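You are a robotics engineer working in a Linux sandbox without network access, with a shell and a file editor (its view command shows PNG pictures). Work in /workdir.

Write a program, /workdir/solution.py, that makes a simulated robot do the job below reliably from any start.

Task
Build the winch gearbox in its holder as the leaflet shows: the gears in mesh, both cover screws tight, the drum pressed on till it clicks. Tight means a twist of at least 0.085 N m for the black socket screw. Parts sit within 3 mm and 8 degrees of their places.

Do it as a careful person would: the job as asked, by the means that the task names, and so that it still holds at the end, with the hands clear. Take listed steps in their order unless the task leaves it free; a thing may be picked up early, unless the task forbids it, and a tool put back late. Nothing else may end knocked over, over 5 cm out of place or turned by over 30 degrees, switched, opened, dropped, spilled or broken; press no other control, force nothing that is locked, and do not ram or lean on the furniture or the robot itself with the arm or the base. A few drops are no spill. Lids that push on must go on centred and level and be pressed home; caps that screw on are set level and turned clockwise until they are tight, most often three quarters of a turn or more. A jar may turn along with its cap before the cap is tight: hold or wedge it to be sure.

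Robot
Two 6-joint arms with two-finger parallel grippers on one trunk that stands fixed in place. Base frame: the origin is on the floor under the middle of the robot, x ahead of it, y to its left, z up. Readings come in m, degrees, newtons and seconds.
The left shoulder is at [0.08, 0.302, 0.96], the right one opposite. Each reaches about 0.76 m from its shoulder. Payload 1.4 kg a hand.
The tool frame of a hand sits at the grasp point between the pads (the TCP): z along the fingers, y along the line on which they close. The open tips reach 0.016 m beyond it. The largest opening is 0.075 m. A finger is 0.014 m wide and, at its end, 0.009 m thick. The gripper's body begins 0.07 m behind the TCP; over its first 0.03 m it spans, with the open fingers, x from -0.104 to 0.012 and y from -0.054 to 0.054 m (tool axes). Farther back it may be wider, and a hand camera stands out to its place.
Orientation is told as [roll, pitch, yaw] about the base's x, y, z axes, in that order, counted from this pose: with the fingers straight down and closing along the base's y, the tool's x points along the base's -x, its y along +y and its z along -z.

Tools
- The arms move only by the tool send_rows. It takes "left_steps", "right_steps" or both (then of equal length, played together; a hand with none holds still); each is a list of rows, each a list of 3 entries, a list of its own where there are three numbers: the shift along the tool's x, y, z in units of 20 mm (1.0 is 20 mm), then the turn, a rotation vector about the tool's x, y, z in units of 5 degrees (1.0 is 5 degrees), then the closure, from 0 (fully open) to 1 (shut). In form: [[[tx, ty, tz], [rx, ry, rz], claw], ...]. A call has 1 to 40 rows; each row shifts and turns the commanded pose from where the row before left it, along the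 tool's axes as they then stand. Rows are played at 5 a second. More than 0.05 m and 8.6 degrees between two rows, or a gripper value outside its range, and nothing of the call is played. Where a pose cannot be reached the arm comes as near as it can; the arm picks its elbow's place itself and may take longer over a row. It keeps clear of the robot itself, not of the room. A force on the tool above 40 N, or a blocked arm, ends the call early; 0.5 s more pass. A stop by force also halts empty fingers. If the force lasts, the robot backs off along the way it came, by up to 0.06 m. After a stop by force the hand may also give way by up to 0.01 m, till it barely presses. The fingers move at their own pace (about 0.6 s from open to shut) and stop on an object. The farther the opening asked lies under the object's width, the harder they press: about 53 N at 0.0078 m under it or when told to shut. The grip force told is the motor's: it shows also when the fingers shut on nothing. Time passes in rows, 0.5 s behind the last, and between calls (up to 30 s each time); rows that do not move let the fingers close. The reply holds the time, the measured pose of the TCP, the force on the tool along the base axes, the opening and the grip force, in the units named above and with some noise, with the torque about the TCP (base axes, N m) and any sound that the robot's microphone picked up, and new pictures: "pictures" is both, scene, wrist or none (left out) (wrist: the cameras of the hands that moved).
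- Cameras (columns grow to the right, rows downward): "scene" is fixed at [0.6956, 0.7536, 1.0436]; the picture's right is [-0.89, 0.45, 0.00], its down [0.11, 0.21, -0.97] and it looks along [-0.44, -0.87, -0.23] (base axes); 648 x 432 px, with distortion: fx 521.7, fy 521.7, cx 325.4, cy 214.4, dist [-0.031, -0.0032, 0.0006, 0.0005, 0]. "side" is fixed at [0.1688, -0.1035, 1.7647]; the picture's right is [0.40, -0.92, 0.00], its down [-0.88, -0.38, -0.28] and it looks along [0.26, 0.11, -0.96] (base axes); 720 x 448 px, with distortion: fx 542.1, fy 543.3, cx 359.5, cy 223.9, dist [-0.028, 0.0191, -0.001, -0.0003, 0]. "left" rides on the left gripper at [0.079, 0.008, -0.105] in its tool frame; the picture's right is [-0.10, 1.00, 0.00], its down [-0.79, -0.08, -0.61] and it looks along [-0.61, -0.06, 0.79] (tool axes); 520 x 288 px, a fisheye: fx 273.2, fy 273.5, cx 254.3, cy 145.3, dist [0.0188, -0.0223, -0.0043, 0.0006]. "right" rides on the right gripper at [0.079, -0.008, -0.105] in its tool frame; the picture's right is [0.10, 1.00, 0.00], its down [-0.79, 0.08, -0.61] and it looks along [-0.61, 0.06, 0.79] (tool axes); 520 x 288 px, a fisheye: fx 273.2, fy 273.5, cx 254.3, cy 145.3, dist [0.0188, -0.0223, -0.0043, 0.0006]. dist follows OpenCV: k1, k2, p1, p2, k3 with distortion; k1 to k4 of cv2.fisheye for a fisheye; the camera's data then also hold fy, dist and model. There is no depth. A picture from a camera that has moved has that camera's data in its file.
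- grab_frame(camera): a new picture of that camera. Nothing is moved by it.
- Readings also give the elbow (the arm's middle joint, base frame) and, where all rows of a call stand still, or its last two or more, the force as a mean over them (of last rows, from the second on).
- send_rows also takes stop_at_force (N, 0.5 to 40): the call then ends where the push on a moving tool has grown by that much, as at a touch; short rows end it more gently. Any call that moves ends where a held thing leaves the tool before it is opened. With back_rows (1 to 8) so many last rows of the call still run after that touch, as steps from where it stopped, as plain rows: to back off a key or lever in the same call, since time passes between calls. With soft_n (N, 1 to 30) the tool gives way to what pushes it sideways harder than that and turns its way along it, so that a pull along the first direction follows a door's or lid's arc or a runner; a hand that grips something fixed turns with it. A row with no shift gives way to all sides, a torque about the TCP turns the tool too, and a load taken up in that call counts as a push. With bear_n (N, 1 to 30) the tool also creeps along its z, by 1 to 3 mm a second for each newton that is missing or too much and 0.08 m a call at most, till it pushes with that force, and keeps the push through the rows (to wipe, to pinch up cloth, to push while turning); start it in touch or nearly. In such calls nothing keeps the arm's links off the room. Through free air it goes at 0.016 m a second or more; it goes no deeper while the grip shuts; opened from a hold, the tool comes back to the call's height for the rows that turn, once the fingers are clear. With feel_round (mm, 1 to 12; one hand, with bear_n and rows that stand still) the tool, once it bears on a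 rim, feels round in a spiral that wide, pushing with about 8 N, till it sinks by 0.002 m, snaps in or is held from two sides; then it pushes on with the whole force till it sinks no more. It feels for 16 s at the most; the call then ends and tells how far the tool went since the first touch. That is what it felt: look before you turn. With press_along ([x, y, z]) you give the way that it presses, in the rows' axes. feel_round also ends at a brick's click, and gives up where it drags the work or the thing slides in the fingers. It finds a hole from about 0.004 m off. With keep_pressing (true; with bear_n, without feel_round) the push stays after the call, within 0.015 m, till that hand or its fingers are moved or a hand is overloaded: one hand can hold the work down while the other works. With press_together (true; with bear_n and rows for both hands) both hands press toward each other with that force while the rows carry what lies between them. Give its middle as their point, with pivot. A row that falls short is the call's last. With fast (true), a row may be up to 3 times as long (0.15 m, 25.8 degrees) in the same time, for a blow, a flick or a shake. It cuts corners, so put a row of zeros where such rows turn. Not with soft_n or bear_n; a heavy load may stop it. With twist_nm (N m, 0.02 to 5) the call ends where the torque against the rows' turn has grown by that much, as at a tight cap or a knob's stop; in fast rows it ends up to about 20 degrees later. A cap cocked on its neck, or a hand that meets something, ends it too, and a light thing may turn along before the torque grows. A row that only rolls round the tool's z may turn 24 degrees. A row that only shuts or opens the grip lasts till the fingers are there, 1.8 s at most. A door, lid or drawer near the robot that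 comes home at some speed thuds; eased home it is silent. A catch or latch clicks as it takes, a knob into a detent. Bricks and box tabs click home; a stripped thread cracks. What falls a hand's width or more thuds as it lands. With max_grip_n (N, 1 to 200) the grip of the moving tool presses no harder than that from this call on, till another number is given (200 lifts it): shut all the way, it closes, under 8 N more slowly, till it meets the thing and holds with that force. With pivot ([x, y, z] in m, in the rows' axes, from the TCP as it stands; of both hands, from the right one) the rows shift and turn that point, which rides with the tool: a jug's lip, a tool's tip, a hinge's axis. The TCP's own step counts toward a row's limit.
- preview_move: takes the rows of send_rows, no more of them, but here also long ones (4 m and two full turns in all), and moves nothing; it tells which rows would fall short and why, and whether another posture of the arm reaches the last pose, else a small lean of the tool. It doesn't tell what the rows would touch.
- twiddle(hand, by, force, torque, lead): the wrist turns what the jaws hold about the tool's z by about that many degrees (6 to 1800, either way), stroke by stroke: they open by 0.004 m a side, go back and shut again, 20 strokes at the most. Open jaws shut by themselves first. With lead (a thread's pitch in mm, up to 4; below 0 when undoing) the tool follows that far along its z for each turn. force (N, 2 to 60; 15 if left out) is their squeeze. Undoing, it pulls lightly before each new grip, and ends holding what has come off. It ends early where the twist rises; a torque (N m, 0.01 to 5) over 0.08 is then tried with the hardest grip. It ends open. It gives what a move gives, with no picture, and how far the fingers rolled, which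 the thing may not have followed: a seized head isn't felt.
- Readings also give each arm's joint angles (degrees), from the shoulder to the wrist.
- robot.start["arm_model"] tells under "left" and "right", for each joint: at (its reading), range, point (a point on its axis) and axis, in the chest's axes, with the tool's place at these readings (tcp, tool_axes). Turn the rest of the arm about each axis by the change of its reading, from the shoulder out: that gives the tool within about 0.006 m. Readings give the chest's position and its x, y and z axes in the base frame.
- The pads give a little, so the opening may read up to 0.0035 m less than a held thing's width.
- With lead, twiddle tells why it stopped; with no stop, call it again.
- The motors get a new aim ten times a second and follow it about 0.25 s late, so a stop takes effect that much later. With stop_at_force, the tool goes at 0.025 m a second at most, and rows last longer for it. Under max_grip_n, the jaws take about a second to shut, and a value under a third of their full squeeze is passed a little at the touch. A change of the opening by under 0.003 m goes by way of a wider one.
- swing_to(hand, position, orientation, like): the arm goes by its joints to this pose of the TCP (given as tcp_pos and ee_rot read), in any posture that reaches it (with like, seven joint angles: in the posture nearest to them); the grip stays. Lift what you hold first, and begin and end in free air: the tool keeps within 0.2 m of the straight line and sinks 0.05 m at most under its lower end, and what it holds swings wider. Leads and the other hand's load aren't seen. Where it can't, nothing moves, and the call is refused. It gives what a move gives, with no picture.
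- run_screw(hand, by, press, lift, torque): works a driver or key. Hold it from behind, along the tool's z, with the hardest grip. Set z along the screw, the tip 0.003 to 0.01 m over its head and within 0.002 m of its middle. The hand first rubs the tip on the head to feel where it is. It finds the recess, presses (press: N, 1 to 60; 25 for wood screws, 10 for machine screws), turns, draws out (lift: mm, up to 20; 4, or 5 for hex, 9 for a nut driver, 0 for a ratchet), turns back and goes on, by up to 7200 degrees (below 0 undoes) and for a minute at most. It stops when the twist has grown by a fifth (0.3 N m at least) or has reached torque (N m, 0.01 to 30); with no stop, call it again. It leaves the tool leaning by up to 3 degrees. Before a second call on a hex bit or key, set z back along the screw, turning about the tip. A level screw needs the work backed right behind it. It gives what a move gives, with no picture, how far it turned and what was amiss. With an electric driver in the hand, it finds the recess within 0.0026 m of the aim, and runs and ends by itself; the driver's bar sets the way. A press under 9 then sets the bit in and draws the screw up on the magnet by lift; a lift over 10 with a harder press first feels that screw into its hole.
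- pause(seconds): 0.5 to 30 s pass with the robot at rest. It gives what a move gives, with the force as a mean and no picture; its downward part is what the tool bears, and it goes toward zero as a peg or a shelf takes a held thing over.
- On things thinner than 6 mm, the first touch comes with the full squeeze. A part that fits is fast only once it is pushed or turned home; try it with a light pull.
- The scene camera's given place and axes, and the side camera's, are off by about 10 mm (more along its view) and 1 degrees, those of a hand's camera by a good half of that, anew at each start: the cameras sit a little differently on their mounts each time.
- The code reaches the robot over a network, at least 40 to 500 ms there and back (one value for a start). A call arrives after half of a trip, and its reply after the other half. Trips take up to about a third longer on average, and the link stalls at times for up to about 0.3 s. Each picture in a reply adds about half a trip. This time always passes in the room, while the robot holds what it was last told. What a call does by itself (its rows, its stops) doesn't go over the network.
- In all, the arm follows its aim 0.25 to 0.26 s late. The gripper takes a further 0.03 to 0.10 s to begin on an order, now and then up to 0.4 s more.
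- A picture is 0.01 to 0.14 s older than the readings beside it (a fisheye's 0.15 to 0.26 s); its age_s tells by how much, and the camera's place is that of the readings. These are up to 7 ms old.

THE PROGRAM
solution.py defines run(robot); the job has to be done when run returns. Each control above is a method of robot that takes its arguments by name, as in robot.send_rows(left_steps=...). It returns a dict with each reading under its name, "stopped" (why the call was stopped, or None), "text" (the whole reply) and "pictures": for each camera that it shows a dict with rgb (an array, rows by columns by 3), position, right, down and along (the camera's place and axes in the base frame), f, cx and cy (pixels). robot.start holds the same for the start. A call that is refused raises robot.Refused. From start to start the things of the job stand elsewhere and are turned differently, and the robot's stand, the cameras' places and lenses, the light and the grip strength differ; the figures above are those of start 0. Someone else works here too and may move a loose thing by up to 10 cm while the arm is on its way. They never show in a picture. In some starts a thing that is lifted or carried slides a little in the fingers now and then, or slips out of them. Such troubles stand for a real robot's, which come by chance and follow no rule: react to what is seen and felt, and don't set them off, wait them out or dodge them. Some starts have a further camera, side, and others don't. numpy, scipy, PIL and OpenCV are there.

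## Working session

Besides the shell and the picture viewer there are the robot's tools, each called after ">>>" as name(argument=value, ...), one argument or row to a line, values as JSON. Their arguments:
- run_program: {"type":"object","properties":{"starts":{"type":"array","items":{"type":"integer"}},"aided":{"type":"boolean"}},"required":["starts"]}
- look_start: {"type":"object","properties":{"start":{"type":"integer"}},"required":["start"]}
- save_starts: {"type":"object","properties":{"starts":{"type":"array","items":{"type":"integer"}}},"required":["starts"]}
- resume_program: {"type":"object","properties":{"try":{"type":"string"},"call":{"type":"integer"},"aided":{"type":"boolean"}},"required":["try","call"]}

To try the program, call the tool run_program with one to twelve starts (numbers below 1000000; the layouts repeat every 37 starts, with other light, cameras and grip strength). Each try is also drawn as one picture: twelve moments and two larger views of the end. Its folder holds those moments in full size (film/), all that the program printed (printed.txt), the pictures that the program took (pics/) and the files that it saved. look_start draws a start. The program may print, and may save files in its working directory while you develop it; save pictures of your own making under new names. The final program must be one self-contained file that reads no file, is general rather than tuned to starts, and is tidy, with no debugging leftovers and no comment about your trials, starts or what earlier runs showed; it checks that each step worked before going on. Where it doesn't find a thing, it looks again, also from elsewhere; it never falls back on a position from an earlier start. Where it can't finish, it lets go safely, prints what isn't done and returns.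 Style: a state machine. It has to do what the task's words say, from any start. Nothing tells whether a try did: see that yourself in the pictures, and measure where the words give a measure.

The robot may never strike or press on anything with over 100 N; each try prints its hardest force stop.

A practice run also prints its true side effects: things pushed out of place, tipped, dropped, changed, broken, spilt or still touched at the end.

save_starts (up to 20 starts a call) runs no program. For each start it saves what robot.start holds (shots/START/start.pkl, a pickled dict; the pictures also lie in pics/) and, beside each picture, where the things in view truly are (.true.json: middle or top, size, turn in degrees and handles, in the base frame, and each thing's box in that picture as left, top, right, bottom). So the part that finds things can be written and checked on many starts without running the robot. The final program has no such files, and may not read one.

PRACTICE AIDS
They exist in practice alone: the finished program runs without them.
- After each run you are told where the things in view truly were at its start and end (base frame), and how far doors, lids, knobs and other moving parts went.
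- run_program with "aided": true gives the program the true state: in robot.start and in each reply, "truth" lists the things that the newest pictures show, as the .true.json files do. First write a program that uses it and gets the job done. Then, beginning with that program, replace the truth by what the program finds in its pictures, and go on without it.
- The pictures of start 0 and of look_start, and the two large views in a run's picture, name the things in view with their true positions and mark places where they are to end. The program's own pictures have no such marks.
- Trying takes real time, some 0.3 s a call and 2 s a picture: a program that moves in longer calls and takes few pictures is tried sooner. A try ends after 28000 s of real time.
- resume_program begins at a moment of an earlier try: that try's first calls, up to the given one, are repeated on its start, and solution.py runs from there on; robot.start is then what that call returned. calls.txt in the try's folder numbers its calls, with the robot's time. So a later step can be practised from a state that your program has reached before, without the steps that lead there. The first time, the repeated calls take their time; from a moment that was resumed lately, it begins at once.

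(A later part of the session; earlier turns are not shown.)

```bash
cd /workdir && cat src/h_job.py | head -520
```

```text
# --------------------------------------------------------------------------
# The job
# --------------------------------------------------------------------------

# Views as (x, y, z, yaw, tilt) for the left hand, mirrored for the right. The first are for
# finding the case; in the survey, x and y count from the case.
OVERVIEWS = ((0.25, 0.02, 0.92, -15, -10), (0.33, 0.06, 0.88, -15, -10), (0.36, 0.0, 0.92, -40, 0),
             (0.28, 0.12, 0.92, -10, -10))
SURVEY = ((-0.11, 0.06, 0.88, -10, -15), (0.01, 0.06, 0.87, -15, -10), (0.13, 0.11, 0.88, -15, 15),
          (0.14, 0.25, 0.88, 25, 5), (0.09, 0.32, 0.87, -60, -15), (0.0, 0.20, 0.87, 30, -15),
          (-0.10, 0.25, 0.88, 0, -15))
PARK = (0.24, 0.43, 0.95, 0, 0)

# For the parts that can catch on a neighbour a little over their seat: the degrees over which
# to vary their turn, and the way along the case that leads away from that neighbour.
CATCHES = {'orange gear': (12, 1), 'pinion': (36, 1), 'blue gear': (12, -1), 'cover': (2, 0)}
WIDE = ('orange gear', 'blue gear', 'drum')     # these hide the case when they are close over it
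CLEAR_IN_HAND = ('bush', 'pinion', 'cover') + WIDE      # these show their edges between the fingers
SEATED = 2.5 * MM                           # how far over its seat a part may seem to stop
PECK = 3.5 * MM                             # how far past a level the hand aims to try whether a part passes
SCREW_HOME = 38 * MM                        # the height of a tight screw's foot
RUN_DOWN = 1300                             # degrees from a screw's first thread to its seat
STARTED = 300                               # degrees after which its thread holds it
TIGHT = 0.13                                # N m, with room for the errors of the reading
MOST_PRESS = 26                             # N on the drum
MOST_TOUCHES = 20                           # in one search for a hole
MOST_TROUBLES = 8                           # in one step
MOST_PLANS = 20                             # in one step


def view_of(arm, view, origin=(0.0, 0.0)):
    x, y, z, yaw, tilt = view
    side = SIDE[arm.hand]
    return within_reach(arm, Pose([origin[0] + x, origin[1] + side * y, z], attitude(side * yaw, tilt)))


class Job:
    """The state machine: each state is a method that returns the next state."""

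    def __init__(self, robot):
        self.robot = robot
        self.arms = [Arm(robot, hand) for hand in HANDS]
        self.arm = self.arms[1]
        self.bench = Bench()
        self.todo = list(LEAFLET)
        self.plan = None
        self.thing = None           # the part that is being worked on
        self.held = None            # the pose of the part in the hand, in the tool frame
        self.target = None          # the pose in which that part is about to enter
        self.stroke = None          # the headings from and to which the hand turns a screw
        self.lightly = True         # whether the joints' friction lets the hand feel a light touch
        self.troubles = self.plans = 0

    def run(self):
        state = self.orient
        while state:
            try:
                state = state()
            except (Trouble, self.robot.Refused) as trouble:
                print(f'{state.__name__}: {trouble}')
                self.troubles += 1
                state = None if state == self.finish else self.recover if self.troubles < MOST_TROUBLES else self.finish
        for step in self.todo:
            print(f'not done: {step.work} the {step.kind}')

    # ---- moving ----

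    def use(self, arm):
        """Makes this the working arm, with the other one out of its way."""
        if arm is not self.arm:
            self.travel(view_of(self.arm, PARK))
            self.arm = arm

    def way_to(self, goal):
        """Poses that take the hand up, over everything, and down to a goal."""
        arm, start = self.arm, self.arm.pose
        skin = gripper_skin(round(max(arm.width, OPENING * (1 - arm.claw)), 2))
        if self.held:
            skin = np.r_[skin, self.held @ self.thing.shape.skin()]
        over = way_over(arm, start, arm.beside(goal).shifted(UP * 0.015), self.bench.relief(), skin)
        rise, fall = way_up(arm, start, over[0].p[2]), way_up(arm, goal, over[-1].p[2])
        return rise[1:] + over + [arm.beside(pose) for pose in fall[:1:-1]] + fall[1::-1]

    def travel(self, goal):
        arm = self.arm
        stopped = arm.move(*self.way_to(goal), step=0.04, learn=0.4)
        if stopped:
            raise Trouble(stopped)
        if norm(arm.pose.p - goal.p) > 0.015 or angle_between(arm.pose.R, goal.R) > 5:
            raise Trouble('the hand did not get to its place')

    def descend(self, pose):
        """Takes the open fingers down to a pose under them."""
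        over = pose.shifted(UP * np.clip(self.arm.pose.p[2] - pose.p[2] - 2 * MM, 3 * MM, 0.02))
        if self.arm.move(over, pose, step=4 * MM, learn=0.7, stop_at_force=18):
            raise Trouble(f'the hand met something on the way down to the {self.thing.kind}')

    def rise(self, height):
        self.arm.shift(UP * height, step=4 * MM)

    @property
    def part(self):
        """The pose of the part in the hand."""
        return self.arm.pose @ self.held

    @property
    def height(self):
        """How high over the table the foot of the part in the hand is."""
        return self.part.p[2] - TABLE

    @property
    def width(self):
        """How wide the thing is where it is gripped."""
        return (self.plan or GRIPS['screw']).width

    def holding(self, pose, height):
        """The tool's pose with the held part on the upright line of a pose, at this height."""
        return Pose(at(pose.p, TABLE + height), pose.R) @ self.held.inv()

    def hop(self, height):
        """Lifts the held part straight to this height, and brings it onto the target's line there."""
        self.arm.move(self.holding(self.part, height), self.holding(self.target, height), step=3 * MM)

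    def hover(self, level):
        """Brings the held part onto the target's line from its side, a little over a level."""
        top = self.holding(self.target, level + 9 * MM)
        self.arm.move(self.holding(self.part, max(self.height, level + 9 * MM)), self.arm.beside(top),
                      self.arm.beside(top).shifted(-UP * MM), top.shifted(-UP * 2 * MM), top.shifted(-UP * 5 * MM),
                      step=3 * MM, learn=0.4)

    def sink(self, level, rim=None, past=6 * MM):
        """Lowers the held part, aiming a little past a level; whether it was stopped there, on the rim or elsewhere.

        The joints' friction can feel like a touch, so a stop at another height is tried more firmly.
        """
        for count in range(5):
            before = self.height
            stopped = self.arm.touch(before - level + past, 8 if self.lightly and not count else 12)
            self.check_grip()
            stuck = count and self.height > before - MM
            if count and not stuck:
                self.lightly = False
            if stuck or not stopped or self.height < level + SEATED or (rim and abs(self.height - rim) < 2 * MM):
                break
        return stopped

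    def passes(self, level, unloaded=np.inf):
        """Whether the held part gets under a level. If it stops there, it bears too lightly to tip a shaft.

        That it bears shows in the force, which is unloaded without, or in the hand's sliding aside.
        """
        start = self.part.p

        def bears():
            return self.arm.force[2] > unloaded + 3 or norm((self.part.p - start)[:2]) > 2.5 * MM

        def under():
            return self.height < level - PECK / 2

        if not (under() or self.sink(level, past=PECK) or under() or bears()):
            self.arm.touch(PECK / 2, 8)
        return under() and not bears()

    def feel_over(self, point, over, under, opening):
        """How high over a point the fingertips meet something, feeling from so far over it to so far under it."""
        arm, over = self.arm, over + 4 * MM
        home = tips_at(point, attitude(arm.pose.yaw, np.clip(arm.pose.tilt, -7, 10)))
        self.rise(max(home.p[2] + over - arm.pose.p[2], MM))
        arm.set_opening(opening)
        self.travel(home.shifted(UP * over))
        arm.touch(over + under + 3.5 * MM, 7)
        height = arm.pose.p[2] - home.p[2]
        self.rise(6 * MM)
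        return height

    def close_on(self):
        """Grips the thing, and sees how it sits in the hand."""
        arm, thing, before = self.arm, self.thing, self.arm.reading()
        arm.set_opening(0, max_grip_n=200)
        self.check_grip()
        shot = arm.look()
        self.held = between_pads(thing, arm.correction.true(before.toward(arm.reading(), 0.6)))
        if thing.upright and thing.kind in CLEAR_IN_HAND:
            doubt = freedom((0.3, 0.5, 0.7), (1.3, 0.4, 0.1), spin(shot.tool.yaw))
            pose = shot.tool @ self.held
            pose, share = self.measure(shot, thing.shape.outline, Pose(at(pose.p, thing.pose.p[2]), pose.R), doubt)
            if share > 0.45:
                self.held = shot.tool.inv() @ pose

    def check_grip(self):
        if abs(self.arm.width + 1.5 * MM - self.width) > 2.8 * MM:
            raise Trouble(f'the fingers stand {self.arm.width / MM:.0f} mm apart on the {self.thing.kind}')

    def let_go(self):
        self.arm.set_opening(self.width + LET_GO)
        self.held = None

    # ---- seeing ----

    def measure(self, shot, outline, pose, covariance, search=2.0):
        return align(shot, outline, pose, covariance, search)

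    def see_thing(self, shot, doubt):
        """Measures the thing where it's thought to be, give or take doubt millimetres."""
        thing = self.thing
        if thing.kind in SHAFTS and thing.upright:
            measured = self.see_block(shot)
            pose, share, _ = shaft_fit(shot, thing.pose, 1 if measured else doubt)
            pose, there = thing.pose if measured else pose, share > 0.4
        else:
            spread = freedom((0, 0, 2 * (thing.kind == 'cover' or not thing.upright)), (doubt, doubt, 0))
            pose, share = self.measure(shot, thing.shape.outline, thing.pose, spread)
            if share < 0.6 and thing.kind != 'cover':
                other = align(shot, thing.shape.outline, centred(shot, thing).pose, spread, 2)
                pose, share = other if other[1] > share + 0.05 else (pose, share)
            colour = Thing(thing.kind, pose).likeness(shot)[0]
            there = share > 0.27 and (colour > 1 - share if thing.kind == 'cover' else colour > 0.25)
        if there:
            thing.pose = pose
        elif not thing.examined:
            raise Trouble(f'the {thing.kind} is not where it was')

    def see_block(self, shot):
        """Measures the block, whose holes tell best where the shafts' feet are; whether it could."""
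        bench, pivot = self.bench, Pose(self.thing.pose.p)
        starts = [pivot @ Pose([0, 0, 0], spin(yaw)) @ pivot.inv() @ bench.block for yaw in (-6, -3, 0, 3, 6)]
        pose, share = max((align(shot, block_outline, start, freedom((0, 0, 1.5), (2, 2, 0)), 2) for start in starts),
                          key=lambda fit: fit[1])
        if share > 0.45:
            for shaft in bench.loose:
                if shaft.kind in SHAFTS and shaft.upright:
                    shaft.pose = Pose(pose @ (bench.block.inv() @ shaft.pose.p))
            bench.block = pose
        return share > 0.45

    def see_case(self, shot):
        pose, share = self.measure(shot, case_outline, self.bench.case, freedom((0, 0, 0.5), (0.7, 0.7, 0)), 2)
        if share > 0.4:
            self.bench.case = pose

    def is_screw(self, shot):
        """Whether what was taken for the spacer from afar is a screw."""
        thing = self.thing
        screws = [screw.on_level(thing.underside) for screw in bearings('screw', thing.middle, LEANS['screw'][:2])]
        shares = [align(shot, guess.shape.outline, centred(shot, guess).pose, freedom(shifts=(1.5, 1.5, 0)), 2)[1]
                  for guess in [thing] + screws]
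        return max(shares[1:]) > shares[0] + 0.12

    def views_from(self, poses):
        """Pictures from these poses, with the fingers open."""
        self.arm.claw, shots = 0.0, []
        for pose in poses:
            self.travel(pose)
            shots.append(self.arm.look())
        return shots

    def calibrate(self, pictures):
        """Finds the camera's place on the hand and the arm's errors; gives the located pictures."""
        arm = self.arm
        arm.mount = camera_on_tool(pictures, arm.nominal, arm.width)
        arm.correction = Correction(arm.hand)
        shots = [arm.look(picture) for picture in pictures]
        if self.bench.case:
            arm.correction.shift_base(max(SQUARES, key=lambda shift: agreement(
                shots, [self.bench.case.shifted(-shift) @ solid for solid in CASE_SOLIDS], ('purple',))))
        return [arm.look(picture) for picture in pictures]

    # ---- states: finding things ----

    def orient(self):
        """Looks for the case from above."""
        self.use(self.arms[0])
        pictures = [self.arm.snap()]
        for view in OVERVIEWS:
            self.travel(view_of(self.arm, view))
            pictures.append(self.arm.snap())
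            if len(pictures) > 2:
                self.bench.case = find_case(self.calibrate(pictures[::-1]))
                if self.bench.case:
                    return self.survey
        raise Trouble('the case is not in view')

    def survey(self):
        """Looks over the whole table with both hands."""
        shots = []
        for arm in sorted(self.arms, key=lambda arm: arm is not self.arm):
            self.use(arm)
            arm.claw = 0.0
            pictures = []
            for view in SURVEY:
                self.travel(view_of(arm, view, self.bench.case.p))
                pictures.append(arm.snap())
            shots += [arm.look(picture) for picture in pictures] if self.bench.block else self.calibrate(pictures)
        if not self.bench.fitted:
            self.bench.case = find_case(shots) or self.bench.case
        self.bench.read(shots, [step.kind for step in self.todo if step.work == 'fit'])
        return self.choose

    def search(self):
        """Looks around the place where the thing was last."""
        arm, last = self.arm, self.thing.pose.p
        over = np.array([max(last[0], PORCH + 0.015), last[1], TABLE + 0.14])
        shots = self.views_from(within_reach(arm, Pose(over, attitude(yaw - swivel(arm, Pose(over)), -10)))
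                                for yaw in (0, -60, 60))
        return self.examine if self.bench.find_again(shots, self.thing) else self.survey

    def examine(self):
        """Looks closely at the thing from two sides, to know how it lies and to take it unseen."""
        thing, self.plan = self.thing, None
        arm, poses = plan_views(self.arms, self.bench, thing)
        self.use(arm)
        shots = self.views_from(poses)
        thing.examined = self.bench.find_again(shots, thing)
        for shot in shots:
            self.see_thing(shot, 1.5)
        thing.examined = True
        return self.choose

    def choose(self):
        """Plans the next step of the leaflet, or what has to be done before it."""
        if not self.todo or self.plans >= MOST_PLANS:
            return self.finish
        step, self.plan, self.thing, self.stroke = self.todo[0], None, None, None
        self.plans += 1
        if step.work != 'fit':
            return self.reach_screw
        if not self.bench.of_kind(step.kind):
            raise Trouble(f'the {step.kind} was not found')
        for self.thing in self.bench.of_kind(step.kind):
            if not self.thing.upright and not self.thing.examined:
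                return self.examine
        self.plan = plan_step(self.arms, self.bench, step)
        self.thing = self.plan and self.plan.thing
        if not self.plan:
            raise Trouble(f'no way was found to take the {step.kind}')
        return self.examine if self.plan.blind and not self.thing.examined else self.approach

    # ---- states: handling a part ----

    def approach(self):
        """Goes over the thing, and makes sure that it is there."""
        plan, thing = self.plan, self.thing
        self.use(plan.arm)
        self.arm.claw = 1 - plan.opening / OPENING
        grasp, before = plan.grasp(), thing.pose.p
        clear = self.bench.relief().lift(grasp @ gripper_skin(plan.opening)) + 0.01
        over = within_reach(self.arm, grasp.shifted(UP * clear))
        if grasp.p[0] < PORCH and not self.arm.can_pass(self.way_to(over) + [grasp]):
            self.arm.barred.append(grasp)
            return self.choose
        self.travel(over)
        shot = self.arm.look()
        if plan.blind:
            return self.grip
        if thing.kind == 'spacer' and self.is_screw(shot):
            self.bench.swap_names(thing, 'screw')
            return self.examine
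        self.see_thing(shot, 2.5)
        return self.choose if norm(thing.pose.p - before) > 6 * MM else self.grip

    def grip(self):
        plan, thing = self.plan, self.thing
        self.descend(plan.grasp().shifted(UP * 7 * MM))
        shot = self.arm.look()
        if not plan.blind:
            self.see_thing(shot, 1)
        self.descend(plan.grasp())
        self.close_on()
        self.bench.loose.remove(thing)
        self.arm.clicked = False
        return self.carry

    def carry(self):
        """Brings the part over its place."""
        step, self.target = self.plan.step, self.plan.goal
        self.lightly = True
        clear = 0.015 if step is None else step.entry - step.seat + (0.028 if step.kind in WIDE else 0.015)
        self.travel(within_reach(self.arm, self.target.shifted(UP * clear) @ self.held.inv()))
        self.check_grip()
        if step is None:
            return self.set_down
        self.see_case(self.arm.look())
        self.target = Pose(self.bench.case @ at((0, step.place), 0),
                           self.bench.case.R if step.kind == 'cover' else self.target.R)
        return self.thread

    def set_down(self):
        """Leaves the part on the mat."""
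        thing, level = self.thing, self.plan.goal.p[2] - TABLE
        self.sink(level)
        if self.height > level + 8 * MM:
            raise Trouble(f'the {thing.kind} did not get down to the mat')
        left = Thing(thing.kind, self.part)
        thing.pose, thing.examined = left.rested().pose, False
        self.let_go()
        self.bench.loose.append(thing)
        return self.choose if left.upright else self.examine

    def thread(self):
        """Finds the hole or the shaft with light touches, each beside those that missed."""
        step = self.plan.step
        lean = self.bench.leans.get(OUT if step.kind == 'cover' else step.place, np.zeros(3))
        middle, proud = self.target.shifted(lean), 0.0
        hunt = Hunt(self.arm.pose.yaw, (1 + 0.3 * self.troubles) * MM)
        for _ in range(MOST_TOUCHES):
            self.target = middle.shifted(hunt.best())
            self.hover(step.entry + max(proud, 0))
            self.arm.look()
            poised, unloaded = self.part, self.arm.force[2]
            if not hunt.promising(poised.p - middle.p):
                continue
            if step.kind in ON_SHAFT:
                entered = self.passes(step.entry, unloaded) and self.passes(step.entry - 4.5 * MM, unloaded)
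            else:
                self.sink(step.seat, step.entry)
                entered = self.height < (step.entry - 7.5 * MM if step.kind in SHAFTS else step.seat + SEATED)
            touched = self.part
            if entered or step.kind == 'bush' and self.twist_in():
                self.target = self.target.shifted(-lean)
                if norm(lean) > 1.2 * MM:
                    self.arm.shift(-lean - UP * MM)
                return self.press if step.kind == 'drum' else self.seat
            hunt.missed(poised.toward(touched, 0.5 if step.kind in ON_SHAFT else 0.8).p - middle.p)
            if step.kind in ON_SHAFT:
                hunt.dragged(touched.p - poised.p)
            before, proud = proud, touched.p[2] - TABLE - step.entry
            if min(before, proud) > SEATED:     # the part has slid in the fingers
                self.held = self.arm.pose.inv() @ self.part.shifted(-UP * min(before, proud))
                proud = 0.0
        raise Trouble(f'the {step.kind} does not go in')

    def twist_in(self):
        """Presses a bush on the rim of its bore, turning it to and fro; whether it went in."""
        step = self.plan.step
        for depth in (4.5 * MM, 2 * MM):
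            if self.height > step.entry - 3.5 * MM:
                self.arm.wiggle(self.part.p, [7, 14, 7, 0, -7, -14, -7, 0], depth)
        if step.seat + SEATED / 2 < self.height < step.entry - 3.5 * MM:
            self.sink(step.seat)
        return self.height < step.seat + SEATED

    def seat(self):
        """Lowers the part to its seat. One that catches, as a gear on its mate's teeth, is lifted and turned a little."""
        step, first = self.plan.step, self.target
        pitch, away = CATCHES.get(step.kind, (0, 0))
        found = at(first.p - self.bench.case @ at((0, step.place), 0), 0)
        for misses in range(9 if pitch else 4):
            if misses:
                self.target = Pose(first.p + self.bench.case.R[:, 1] * away * 0.7 * MM - found * (misses % 3) / 2,
                                   spin(wrap(misses * 0.382, 1) * pitch) @ first.R)
                self.hop(self.height + 5 * MM)
            if self.height > step.seat + SEATED and (not pitch or self.passes(step.seat + 8 * MM)):
                self.sink(step.seat)
            if self.height < step.seat + SEATED:
                break
        return self.release

    def press(self):
        """Presses the drum on till it clicks."""
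        arm = self.arm
        self.sink(self.plan.step.seat)
        for _ in range(10):
            if arm.clicked or arm.force[2] > MOST_PRESS:
                break
            arm.shift(-UP * 2 * MM, step=MM, settle=2)
        return self.release

    def release(self):
        step, thing = self.plan.step, self.thing
        seated = self.height < step.seat + SEATED
        thing.pose = self.bench.case @ Pose([0, step.place, step.seat])
        self.bench.leans.pop(OUT if step.kind == 'cover' else step.place, None)
        self.let_go()
        self.bench.fitted.append(thing)
        return self.inspect if seated else self.feel

    def feel(self):
        """Presses with the fingertips on a part that may not be home, and so feels how high it stands."""
        step, thing = self.plan.step, self.thing
        thing.pose = self.bench.case @ Pose([0, step.place, step.seat])
        slack = (7.5 if step.kind == 'screw' else 3.5) * MM
        proud = self.feel_over(thing.pose @ at((0, 0), thing.shape.height), step.entry - step.seat, slack,
                               9 * MM if step.kind in ON_SHAFT else 0)
        if proud < -slack:
            self.bench.fitted.remove(thing)
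            raise Trouble(f'the {thing.kind} is not at its place')
        if proud < SEATED:
            return self.fasten
        thing.pose = thing.pose.shifted(UP * proud)
        return self.take_again

    def take_again(self):
        """Grips a part that stands too high where it is, to seat it once more."""
        plan, thing, arm = self.plan, self.thing, self.arm
        self.troubles += 1
        if self.troubles >= MOST_TROUBLES:
            raise Trouble(f'the {thing.kind} does not go down to its seat')
        plan.width = GRIPS[thing.kind].width
        arm.set_opening(plan.width + LET_GO)
        self.descend(grasp_of(thing, arm.pose.yaw - thing.pose.yaw, arm.pose.tilt))
        self.close_on()
        self.bench.fitted.remove(thing)
        self.target = thing.pose
        return self.press if thing.kind == 'drum' else self.seat

    def inspect(self):
        """Sees whether the part, and the shaft in it, have stayed where they belong. In doubt, the fingers have to feel it."""
        thing, place = self.thing, self.plan.step.place
        self.rise(0.03)
        shot = self.arm.look()
        self.see_case(shot)
        share = self.measure(shot, thing.shape.outline, thing.pose, freedom((1, 1, 0.5), (0.5, 0.5, 1)), 2)[1]
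        if thing.kind in SHAFTS + ('spacer', 'blue gear'):
            top = self.bench.case @ Pose([0, place, SHAFT_TOPS[place]])
            lean, stands = shaft_top(shot, top)
            self.bench.leans[place] = 0.8 * lean * (stands > 0.35)
            if thing.kind in SHAFTS:
                share = stands
```

```bash
cd /workdir && sed -n 520,660p src/h_job.py; cat src/g_plan.py
```

```text
                share = stands
            elif stands < 0.3 and self.feel_over(top.p, 0, 5 * MM, 0) < -5 * MM:
                print(f'the shaft has toppled with the {thing.kind}')
                return self.finish
        return self.fasten if max(share, thing.likeness(shot)[0]) > 0.3 else self.feel

    def fasten(self):
        return self.take_again if self.thing.kind == 'drum' and not self.arm.clicked else self.done

    # ---- states: turning a screw ----

    def reach_screw(self):
        """Sees the screw from both ends of a stroke, and puts the open fingers around its head."""
        step = self.todo[0]
        screw = self.thing = self.bench.at_place(step.place)[-1]
        arm, *self.stroke = plan_turning(self.arms, self.bench, screw)
        self.use(arm)
        arm.claw, fits = 1 - ROUND_HEAD / OPENING, []
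        for yaw in self.stroke[::-1]:
            self.travel(head_grasp(screw.pose.p, yaw, 0.025))
            shot = arm.look()
            self.see_case(shot)
            screw.pose = self.bench.case @ Pose([0, step.place, SCREW_HOME + self.sticking_out()])
            fits.append(self.measure(shot, above(screw.shape, 9 * MM), screw.pose, freedom((1, 1, 0), (1.5, 1.5, 0.3))))
        seen, share = max(fits, key=lambda fit: fit[1])
        if share < 0.35 and self.troubles:
            self.bench.fitted.remove(screw)
            self.todo.insert(0, step._replace(work='fit'))
            screw.turned, self.stroke = 0.0, None
            return self.search
        beside = share > 0.5 and not screw.turned and norm(seen.p - screw.pose.p) > 1.5 * MM
        for gap in (10 * MM, 3 * MM):
            self.descend(head_grasp((seen if beside else screw.pose).p, self.stroke[0], gap + 0.7 * self.sticking_out()))
        return self.run_down

    def sticking_out(self):
        """How far the head of the screw is over the cover, by the turns that it has had."""
        return 3 * MM * max(0.0, 1 - self.thing.turned / RUN_DOWN)

    def run_down(self):
        """Turns the screw stroke by stroke, with a light grip on its head."""
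        arm, screw, (first, last) = self.arm, self.thing, self.stroke
        starting = self.todo[0].work == 'start'
        while screw.turned < (STARTED if starting else RUN_DOWN):
            gap = 3 * MM + 0.7 * self.sticking_out()
            arm.move(head_grasp(screw.pose.p, last, gap), opening=0, max_grip_n=15)
            self.check_grip()
            screw.turned += first - last
            arm.move(head_grasp(screw.pose.p, first, gap), opening=ROUND_HEAD, learn=0.4)
        return self.done if starting else self.tighten

    def tighten(self):
        """Twists the screw with the full grip, till two strokes have met the torque."""
        arm, (first, last), stops = self.arm, self.stroke, 0
        for _ in np.arange(0, RUN_DOWN, first - last):
            arm.move(head_grasp(self.thing.pose.p, first), opening=ROUND_HEAD, learn=0.4)
            arm.set_opening(0, max_grip_n=200)
            self.check_grip()
            stops += arm.twist(first - last, TIGHT)
            if stops == 2:
                arm.set_opening(ROUND_HEAD)
                return self.check_screw
        self.thing.turned = 0.0
        raise Trouble('the screw does not get tight')

    def check_screw(self):
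        """Sees whether the head of the screw is down on the cover."""
        screw = self.thing
        self.rise(0.025)
        shot = self.arm.look()
        self.see_case(shot)
        screw.pose = self.bench.case @ Pose([0, self.todo[0].place, SCREW_HOME])
        pose, share = self.measure(shot, above(screw.shape, 9 * MM), screw.pose, freedom((1, 1, 0), (0.3, 0.3, 2)))
        if share > 0.4 and pose.p[2] > screw.pose.p[2] + 2 * MM and self.troubles < 2:
            screw.turned = STARTED
            raise Trouble('the head of the screw is not down')
        return self.done

    def done(self):
        self.todo.pop(0)
        self.troubles = self.plans = 0
        self.stroke = None
        return self.choose

    # ---- states: when something went wrong, and the end ----

    def recover(self):
        """Sees what there is in the hand and in the case, and where to go on from there."""
        plan, thing, arm = self.plan, self.thing, self.arm
        if not self.bench.case:
            return self.orient
        if self.stroke:
            arm.set_opening(ROUND_HEAD)
            return self.choose
        if thing is None or plan is None and self.troubles % 2:
            for arm in self.arms:
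                arm.barred = []
            return self.survey
        if plan is None:
            return self.search
        if self.held and arm.width > plan.width - 4.5 * MM:
            return self.carry if thing.kind in SHAFTS else self.put_aside
        carried, self.held = self.held and self.part, None
        arm.set_opening(plan.opening)
        if carried:
            thing.pose = Pose(at(carried.p, TABLE))
            if plan.step and norm((carried.p - plan.goal.p)[:2]) < 6 * MM:
                self.bench.fitted.append(thing)
        if thing in self.bench.fitted:
            return self.feel
        if thing in self.bench.loose:
            arm.barred.append(plan.grasp())
        return self.search

    def put_aside(self):
        """Chooses a place on the mat for the part in the hand, so that it can be gripped anew."""
        plan = self.plan
        self.thing.pose = self.part
        goal = next(places_aside(plan, self.held, self.bench, self.bench.relief()), None)
        if goal:
            plan.goal, plan.step = goal, None
        return self.carry

    def finish(self):
        if self.held:
            self.arm.touch(self.height, 8)
        if self.held or self.stroke:
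            self.let_go()
        self.travel(view_of(self.arm, PARK))
        return None


def run(robot):
    Job(robot).run()


# --------------------------------------------------------------------------
# How to take a part, where to put it, and the way there
# --------------------------------------------------------------------------

# A step of the leaflet: the work, the part, its place along the case, and the heights over the
# table at which its foot enters and at which it is seated. Both screws have to be in their
# threads before one of them clamps the cover.
Step = collections.namedtuple('Step', 'work kind place entry seat')
LEAFLET = [Step(work, kind, place, entry * MM, seat * MM) for work, kind, place, entry, seat in (
    *(('fit', 'bush', place, 16, 8) for place in (IN, OUT, MID)),
    *(('fit', 'short shaft', place, 21.5, 7.5) for place in (IN, MID)),
    ('fit', 'long shaft', OUT, 21.5, 7.5),
    ('fit', 'spacer', OUT, 65.5, 21.5),
    ('fit', 'orange gear', MID, 50.5, 21.5),
    ('fit', 'pinion', IN, 50.5, 21.5),
    ('fit', 'blue gear', OUT, 65.5, 30.5),
    ('fit', 'cover', 0, 65.5, 42),
    *(('fit', 'screw', place, 48, 42) for place in SCREW_HOLES),
    ('start', 'screw', SCREW_HOLES[1], 48, 42),
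    *(('tighten', 'screw', place, 48, 42) for place in SCREW_HOLES),
    ('fit', 'drum', OUT, 65.5, 52))]

# How far over a part's foot the fingertips end, its width there, and the least and the most
# that the fingers may lean when it is fitted.
Grip = collections.namedtuple('Grip', 'height width least most')
GRIPS = {kind: Grip(height * MM, width * MM, *leans) for kind, height, width, *leans in (
    ('bush', 8.4, 17, -15, 25), ('short shaft', 31, 6, -50, 50), ('long shaft', 46, 6, -50, 50),
    ('spacer', 2, 11, -4, 15), ('orange gear', 10.5, 18, -4, 15), ('pinion', 10.5, 11, -4, 15),
    ('blue gear', 2, 48, -4, 15), ('cover', 1, 54, -4, 15), ('screw', 10.7, 10, -15, 25), ('drum', 8, 30, -8, 15))}
# The same for parts on their side or head, with the fingertips a little under that point of the axis.
LYING_GRIPS = {kind: Grip(height * MM, width * MM, -lean, lean) for kind, height, width, lean in (
    ('bush', 6.7, 17, 0), ('short shaft', 35, 6, 50), ('long shaft', 50, 6, 50), ('spacer', 1.5, 11, 0),
    ('pinion', 1.5, 18, 0), ('screw', 11.5, 10, 35), ('drum', 17, 30, 0))}
ON_SHAFT = ('spacer', 'orange gear', 'pinion', 'blue gear', 'cover', 'drum')
STEADY_TILT = 8                     # at about this lean, a load from below does not bend the wrist
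TILTS = (STEADY_TILT, 12, 15, 20, 25, 30, 40, 47, 50), (4, 0, -4, -8, -14)
PORCH = 0.255                       # from this x on, the hand can turn clear of the trunk
TRUNK_SHADE = 0.165                 # short of this x, the trunk is in a hand camera's view
LET_GO = 7 * MM                     # how much wider than a part the fingers open to leave it
ROUND_HEAD = 20 * MM                # the opening with which they go round a screw's head


def lying(thing):
    return thing.lean > 45 and thing.kind in LYING_GRIPS


def grip_of(thing):
    return (LYING_GRIPS if lying(thing) else GRIPS)[thing.kind]


def grip_point(thing):
    """Where a part is gripped, in its own frame. The cover is held by the hole that meets its shaft first."""
    return at((0, (OUT + 5 * MM) * (thing.kind == 'cover')), grip_of(thing).height)


def may_lean(thing, tilt):
    return grip_of(thing).least - 1 < tilt < grip_of(thing).most + 1


def grasp_of(thing, yaw, tilt, roll=0.0):
    """The tool's pose for gripping a thing, with the heading counted from the thing's own."""
    grip, slope = grip_of(thing), np.sin(np.radians(abs(roll)))
    point = thing.pose @ grip_point(thing)
    if lying(thing):
        point[2] = max(point[2] - 4.5 * MM, thing.underside + 0.3 * MM)
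    else:
        point[2] = max(point[2], TABLE + 1.2 * MM + (grip.width / 2 + 14 * MM) * slope)
    return tips_at(point, attitude(thing.pose.yaw + yaw, tilt, roll))


def between_pads(thing, tool):
    """The pose in the tool frame that a part takes once the pads have squeezed it."""
    held, point = tool.inv() @ thing.pose, grip_point(thing)
    R = held.R
    for k in (2, 1) if thing.kind == 'cover' else (2,):
        R = turn(cross(R[:, k], unit(R[:, k] * [1, 0, 1]))) @ R
    return Pose((held @ point) * [1, 0, 1] - R @ point, R)


def swivel(arm, pose):
    """The tool's heading, counted from the direction in which the arm reaches out."""
    out = pose.p - arm_base(arm.hand)
    return wrap(pose.yaw - np.degrees(np.arctan2(out[1], out[0])))


def clear_view(arm, relief, pose, points):
    """The share of the points to which the camera has a clear line with the tool at this pose."""
    eye = pose @ arm.mount.p
    return relief.seen(eye, points) * (eye[0] > TRUNK_SHADE)


def rate(arm, relief, pose, widths, rise, sight):
    """How good a pose is by reach, room and the view of the points sight; -inf if impossible."""
    if abs(swivel(arm, pose)) > 125 or posture(arm.hand, pose)[2] < -0.025:
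        return -np.inf
    if any(norm(pose.p - other.p) < 0.015 and angle_between(pose.R, other.R) < 20 for other in arm.barred):
        return -np.inf
    spare = arm.spare(pose, rise)
    room = relief.room(pose, *widths) if spare > 3 * MM else 0
    if not room:
        return -np.inf
    view = clear_view(arm, relief, pose.shifted(UP * rise / 2), sight)
    across = max(0, -SIDE[arm.hand] * pose.p[1])
    return (min(spare / 0.03, 1) - (min(spare - 0.016, 0) / 0.008) ** 2 + min(np.log(room), 1.8) + 2 * view
            - (swivel(arm, pose) / 110) ** 2 / 2 - 5 * across)


class Plan:
    """Which arm takes a thing and how, and the pose in which the thing is to be left."""

    def __init__(self, arm, thing, angles, opening):
        self.arm, self.thing, self.angles, self.opening = arm, thing, angles, opening
        self.width = grip_of(thing).width
        self.merit = self.goal = self.step = None
        self.blind = False          # whether the hand won't see the thing well as it takes it

    def grasp(self):
        return grasp_of(self.thing, *self.angles)

    def held(self):
        return between_pads(self.thing, self.grasp())


def best(plans):
    return max((plan for plan in plans if plan and plan.merit > -np.inf), key=lambda plan: plan.merit, default=None)


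def rim_of(thing):
    """Points around a thing where it is gripped."""
    return ring(grip_of(thing).width / 2, 0, 8)[0] + thing.pose @ np.maximum(grip_point(thing), (-1, -1, 3 * MM))


def plan_grasp(arm, thing, relief, tilt, roll=0, askew=False):
    """The best way for this arm to take the thing with this lean of the fingers, or None."""
    width, sight = grip_of(thing).width, rim_of(thing)
    if thing.kind == 'cover':
        ways = [(side + skew, abs(skew)) for side in (-90, 90) for skew in (range(-25, 26, 5) if askew else (0,))]
    elif 8 < thing.lean < 172:
        ways = [(end + skew, abs(skew)) for end in (0, 180) for skew in (range(-45, 46, 15) if askew else (0,))]
    else:
        ways = [(yaw, 0) for yaw in range(-180, 180, 6 if askew else 12)]
    for spread in (14 * MM, 8 * MM, 4 * MM)[:2 if thing.upright else 3]:
        plans = []
        for yaw, skew in ways:
            across = (width + 14 * MM * np.sin(np.radians(skew))) / np.cos(np.radians(skew))
            plan = Plan(arm, thing, (yaw, tilt, roll), min(across + spread, OPENING))
            grasp = plan.grasp()
            steady = grasp.R @ attitude(0, STEADY_TILT)[2]
            slant = np.degrees(np.arccos(np.clip(steady @ thing.pose.R[:, 2], -1, 1)))
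            plan.merit = (rate(arm, relief, grasp, (width, plan.opening), 0.02, sight)
                          - 0.04 * (slant + skew + 2 * abs(roll)) + 50 * spread)
            plans.append(plan)
        plan = best(plans)
        if plan:
            plan.blind = not thing.upright or clear_view(arm, relief, plan.grasp().shifted(UP * 0.01), sight) < 0.7
            return plan
    return None


def slide(arm, pose):
    """How far the joints let the hand slide outward at this pose, for each length that it is held back from sinking."""
    points, axes, _ = posture(arm.hand, pose)
    shoulder, wrist = (-cross(axes[k], pose.p - points[k])[2] for k in (1, 3))
    return 2.1 + 14 * wrist - 4 * shoulder


def plan_goal(plan, held, goals, rise, relief):
    """The merit and the pose of the best of these goals for a part that is held so."""
    arm, widths = plan.arm, (plan.width, plan.width + LET_GO)
    sight = ring(5 * MM, min(rise, 0.01), 8)[0] + goals[0].p
    goals = [goal for goal in goals if abs(swivel(arm, goal @ held.inv())) < 88] or goals
    return max(((rate(arm, relief, goal @ held.inv(), widths, rise, sight), goal) for goal in goals),
               key=lambda rated: rated[0])


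def plan_fitting(arms, bench, thing, step):
    """The best way to take a thing straight to its seat, or None."""
    around = bench.relief([thing])
    within = bench.relief([thing] + bench.at_place(step.place))
    seats = [bench.case @ Pose([0, step.place, step.seat], spin(yaw))
             for yaw in range(0, 360, 360 if thing.kind == 'cover' else 12)]
    plans = []
    for arm, tilts in itertools.product(arms, TILTS):
        for tilt in (tilt for tilt in tilts if may_lean(thing, tilt - thing.lean)):
            plan = plan_grasp(arm, thing, around, tilt)
            if plan and may_lean(thing, (seats[0] @ plan.held().inv()).tilt):
                merit, plan.goal = plan_goal(plan, plan.held(), seats, step.entry - step.seat + 0.015, within)
                if thing.kind in ON_SHAFT:
                    merit -= 1.5 * abs(slide(arm, plan.goal @ plan.held().inv())) ** 1.5
                plan.merit, plan.step = plan.merit + merit, step
                if plan.merit > -np.inf and any(p.arm is arm and p.merit > plan.merit for p in plans):
                    break
                plans.append(plan)
    return best(plans)


def free_spots(bench, thing, relief):
    """Some places on the mat with room for the thing and the fingers, the handiest first."""
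    taken = (relief.layers[1][::2, ::2] > 0) | ~bench.mat
    free = cv2.distanceTransform(np.uint8(~taken), cv2.DIST_L2, 5)[::4, ::4] * CELL
    spots = CELLS[::4, ::4] + UP * TABLE
    need = min(thing.shape.radius, CASE_HALF[0]) + 0.012
    out = np.min([norm(spots[..., :2] - arm_base(hand)[:2]) for hand in HANDS], 0)
    handy = 0.4 if thing.upright else 0.5
    cost = 3 * abs(out - handy) + norm(spots - thing.pose.p) - 6 * np.minimum(free, need + 0.035)
    kept = []
    for spot in spots[free > need][np.argsort(cost[free > need])]:
        if len(kept) < 14 and all(norm(spot - other) > 0.03 for other in kept):
            kept.append(spot)
    return kept


def leaving(plan, held):
    """The pose over the origin in which to let go of a part, so that it rests as upright as it can."""
    width = plan.width + LET_GO

    def rated(R):
        part = Thing(plan.thing.kind, Pose([0, 0, 0], R)).on_level(0)
        drop = max(0, (headroom(width) - (part.pose @ held.inv() @ gripper_skin(width))[:, 2]).max() + 0.2 * MM)
        rest = part.rested().lean
        return rest + abs(part.lean - rest) + 3 * drop / MM, part.pose.shifted(UP * drop)

    turns = [np.eye(3)] + [attitude(0, tilt) @ held.R for tilt in range(-28, 46, 2)]
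    return min(map(rated, turns), key=lambda option: option[0])[1]


def places_aside(plan, held, bench, relief):
    """Poses on free places of the mat in which to leave a part that is held so.

    One that stays on its side is turned with its foot away from the arm.
    """
    left, skin = leaving(plan, held), plan.thing.shape.skin()
    for spot in free_spots(bench, plan.thing, relief):
        goals = [Pose(spot + left.p, spin(yaw) @ left.R) for yaw in range(-180, 180, 15)]
        goals = [goal for goal in goals if relief.lift(goal @ skin) < 0.5 * MM
                 and (goal.R[2, 2] > 0.7 or goal.R[:2, 2] @ (spot - arm_base(plan.arm.hand))[:2] < 0.02)]
        if goals:
            merit, goal = plan_goal(plan, held, goals, 0.02, relief)
            if merit > -np.inf:
                yield goal


def plans_aside(arms, bench, thing):
    """Ways to set a thing down on a free place of the mat."""
    relief = bench.relief([thing])
    plans = (list(filter(None, (plan_grasp(arm, thing, relief, tilt) for arm in arms for tilt in sum(TILTS, (-21,)))))
             or list(filter(None, (plan_grasp(arm, thing, relief, tilt, roll, True) for arm in arms
                                   for tilt in (-20, -10, 20, 30, 40, 45, 50) for roll in (-10, -5, 0, 5, 10)))))
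    for plan in sorted(plans, key=lambda plan: -plan.merit)[:3]:
        for plan.goal in places_aside(plan, plan.held(), bench, relief):
            yield plan


def plan_staging(arms, bench, thing, step):
    """A way to set a thing down where it can be taken up for its step; failing that, to shift a fallen one."""
    for plan in itertools.islice(plans_aside(arms, bench, thing), 8):
        there = Thing(thing.kind, plan.goal).rested()
        if plan_fitting(arms, bench.with_moved(thing, there), there, step):
            return plan
    return None if thing.upright else next(plans_aside(arms, bench, thing), None)


def plan_step(arms, bench, step):
    """The next thing to do for a step of the leaflet, or None."""
    things = bench.of_kind(step.kind)
    for rider in bench.loose if step.kind == 'cover' else ():
        if rider.underside > things[0].underside + MM and covers(things[0].pose, CASE_HALF + 8 * MM, rider.middle):
            return next(plans_aside(arms, bench, rider), None)
    reversible = [thing for thing in things if thing.kind in REVERSIBLE and not thing.upright]
    for planner in (plan_fitting, plan_staging):
        for choice in (things, reversible):
            plan = best(planner(arms, bench, thing, step) for thing in choice)
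            if plan:
                return plan
            for thing in reversible:
                thing.reverse()
    return None


def plan_views(arms, bench, thing):
    """An arm, and two poses from which it has the thing in clear view from different sides."""
    relief, middle, options = bench.relief([thing]), thing.middle, []
    for arm in arms:
        views, ahead = [], -swivel(arm, Pose(middle))
        for yaw, tilt in itertools.product(range(-100, 101, 20), (0, -15, 20)):
            R = attitude(ahead + yaw, tilt)
            line_of_sight = R @ arm.mount.R @ unit(np.array([0, -0.22, 1]))
            for away in (0.18, 0.21, 0.25):
                point = middle - line_of_sight * away - R @ arm.mount.p
                pose = within_reach(arm, Pose(np.maximum(point, (PORCH, -1, 0)), R))
                x, y, z = (pose @ arm.mount).inv() @ middle
                framed = abs(x) < 0.6 * z and -0.42 * z < y < (0.25 if abs(x) < 0.12 * z else -0.08) * z
                if framed and arm.spare(pose) > 0 and relief.lift(pose @ gripper_skin(OPENING)) < -0.012:
                    views.append((3 * clear_view(arm, relief, pose, rim_of(thing)) - 8 * z - (yaw / 110) ** 2 / 2
                                  - 0.01 * abs(tilt) - 5 * max(0, -SIDE[arm.hand] * pose.p[1]), yaw, pose))
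                    break
        options += [(a[0] + b[0] + min(abs(a[1] - b[1]), 80) / 50, arm, [a[2], b[2]])
                    for a, b in itertools.combinations(views, 2)]
    if not options:
        raise Trouble(f'there is no view of the {thing.kind}')
    return max(options, key=lambda option: option[0])[1:]


def within_reach(arm, pose):
    """The pose, drawn toward the middle of the arm's range as far as it needs to be reached."""
    base = arm_base(arm.hand)
    middle = at(base + 0.33 * unit(unit(at(pose.p - base, 0)) + [0.5, 0, 0]), min(pose.p[2] + 0.02, TABLE + 0.14))
    for _ in range(12):
        lack = 4 * MM - arm.spare(pose)
        if lack < 0:
            break
        pose = pose.shifted(unit(middle - pose.p) * min(lack + 2 * MM, 0.03))
    return pose


def between(arm, start, goal):
    """Poses on the line from start to goal, between which the wrist turns the way that it can."""
    turns = swivel(arm, start), swivel(arm, goal)
    leans = np.array([[start.tilt, start.roll], [goal.tilt, goal.roll]])
    count = 2 + int(max(norm(goal.p - start.p) / 0.035, norm(leans[1] - leans[0]) / 6,
                        (abs(turns[1] - turns[0]) + abs(wrap(goal.yaw - turns[1] - start.yaw + turns[0]))) / 9))
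    for share in np.linspace(0, 1, count):
        point = start.p + (goal.p - start.p) * share
        yaw = turns[0] + (turns[1] - turns[0]) * share - swivel(arm, Pose(point))
        yield Pose(point, attitude(yaw, *(leans[0] + (leans[1] - leans[0]) * share)))


def way_over(arm, start, goal, relief, skin):
    """Poses on a level way from over start to over goal, on which the skin clears everything.

    Close to the trunk the hand does not turn: it goes straight out from there, and straight in.
    """
    porches = [pose.shifted([max(0, PORCH - pose.p[0]) * (pose.p[2] < TRUNK[:, 2].max()), 0, 0]) for pose in (start, goal)]
    course = [start, *between(arm, *porches), goal]
    level = TABLE
    for _ in range(3):
        poses = [within_reach(arm, Pose(at(pose.p, max(pose.p[2], level)), pose.R)) for pose in course]
        lacks = [relief.lift(pose @ skin) + 0.012 for pose in poses]
        if max(lacks) < MM:
            break
        level = max(max(level, pose.p[2]) + lack for pose, lack in zip(poses, lacks) if lack > 0)
    return poses


def way_up(arm, pose, level):
    """Poses from this one up to a level, as straight as the arm's reach allows, in growing steps."""
    poses, step = [pose], 4 * MM
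    while (height := pose.p[2] + step) < level:
        pose = Pose(at(poses[-1].p, height), pose.R)
        poses.append(within_reach(arm, pose))
        step = min(1.3 * step, 0.018)
    return poses


def head_grasp(point, yaw, gap=2.5 * MM):
    """The tool's pose for turning a screw at this point by its head, with the fingertips so far over the cover."""
    return Pose(at(point, TABLE + POST_TOP + Cover.height + gap + HEEL[2]), attitude(yaw, 0))


def plan_turning(arms, bench, screw):
    """The arm, and the headings from and to which its upright fingers can turn a screw clockwise."""
    relief, widths = bench.relief([screw]), (GRIPS['screw'].width, ROUND_HEAD + 2 * MM)
    point = head_grasp(screw.pose.p, 0).p
    yaws, options = np.arange(-130, 131, 10), []
    for arm in arms:
        ahead = -swivel(arm, Pose(point))
        merits = np.array([rate(arm, relief, head_grasp(point, ahead + yaw), widths, 0.02, point[None]) for yaw in yaws])
        options += [(merits[k:k + count].mean() + 0.5 * count, arm, ahead + yaws[k + count - 1], ahead + yaws[k])
                    for count in range(4, 14) for k in range(len(yaws) - count + 1)]
    merit, *plan = max(options, key=lambda option: option[0])
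    if merit == -np.inf:
        raise Trouble('there is no room to turn the screw')
    return plan


class Hunt:
    """Where a hole may lie around its measured place, given where a part did not go in."""
    SPOTS = np.stack(np.meshgrid(*[np.arange(-16, 17) * 0.25 * MM] * 2, [0], indexing='ij'), -1)[:, :, 0]
    CAPTURE = 0.9 * MM

    def __init__(self, yaw, doubt):
        """The pads centre a part from the sides, so there is more doubt along the heading yaw."""
        local = self.SPOTS @ spin(yaw) / doubt
        self.odds = np.exp(-norm(local / (1, 0.7, 1)) ** 2 / 2) + 0.08 * np.exp(-norm(local / (2.5, 1.5, 1)) ** 2 / 2)

    def missed(self, offset):
        self.odds *= 1 - 0.85 * np.exp(-(norm(self.SPOTS - at(offset, 0)) / self.CAPTURE) ** 4)

    def dragged(self, way):
        """A miss has dragged the top of the shaft this way, and it may not have come back."""
        rows, columns = np.clip(0.6 * way[:2], -2 * MM, 2 * MM) / (0.25 * MM)
        moved = cv2.warpAffine(self.odds, np.array([[1, 0, columns], [0, 1, rows]]), self.odds.shape)
        self.odds += 0.4 * (moved - self.odds)

    def chances(self):
        return cv2.GaussianBlur(self.odds, (0, 0), 2.4).ravel()

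    def best(self):
        return self.SPOTS.reshape(-1, 3)[self.chances().argmax()]

    def promising(self, offset):
        away, chances = norm(self.SPOTS - at(offset, 0)).ravel(), self.chances()
        return away.min() < MM and chances[away.argmin()] > 0.25 * chances.max()
```

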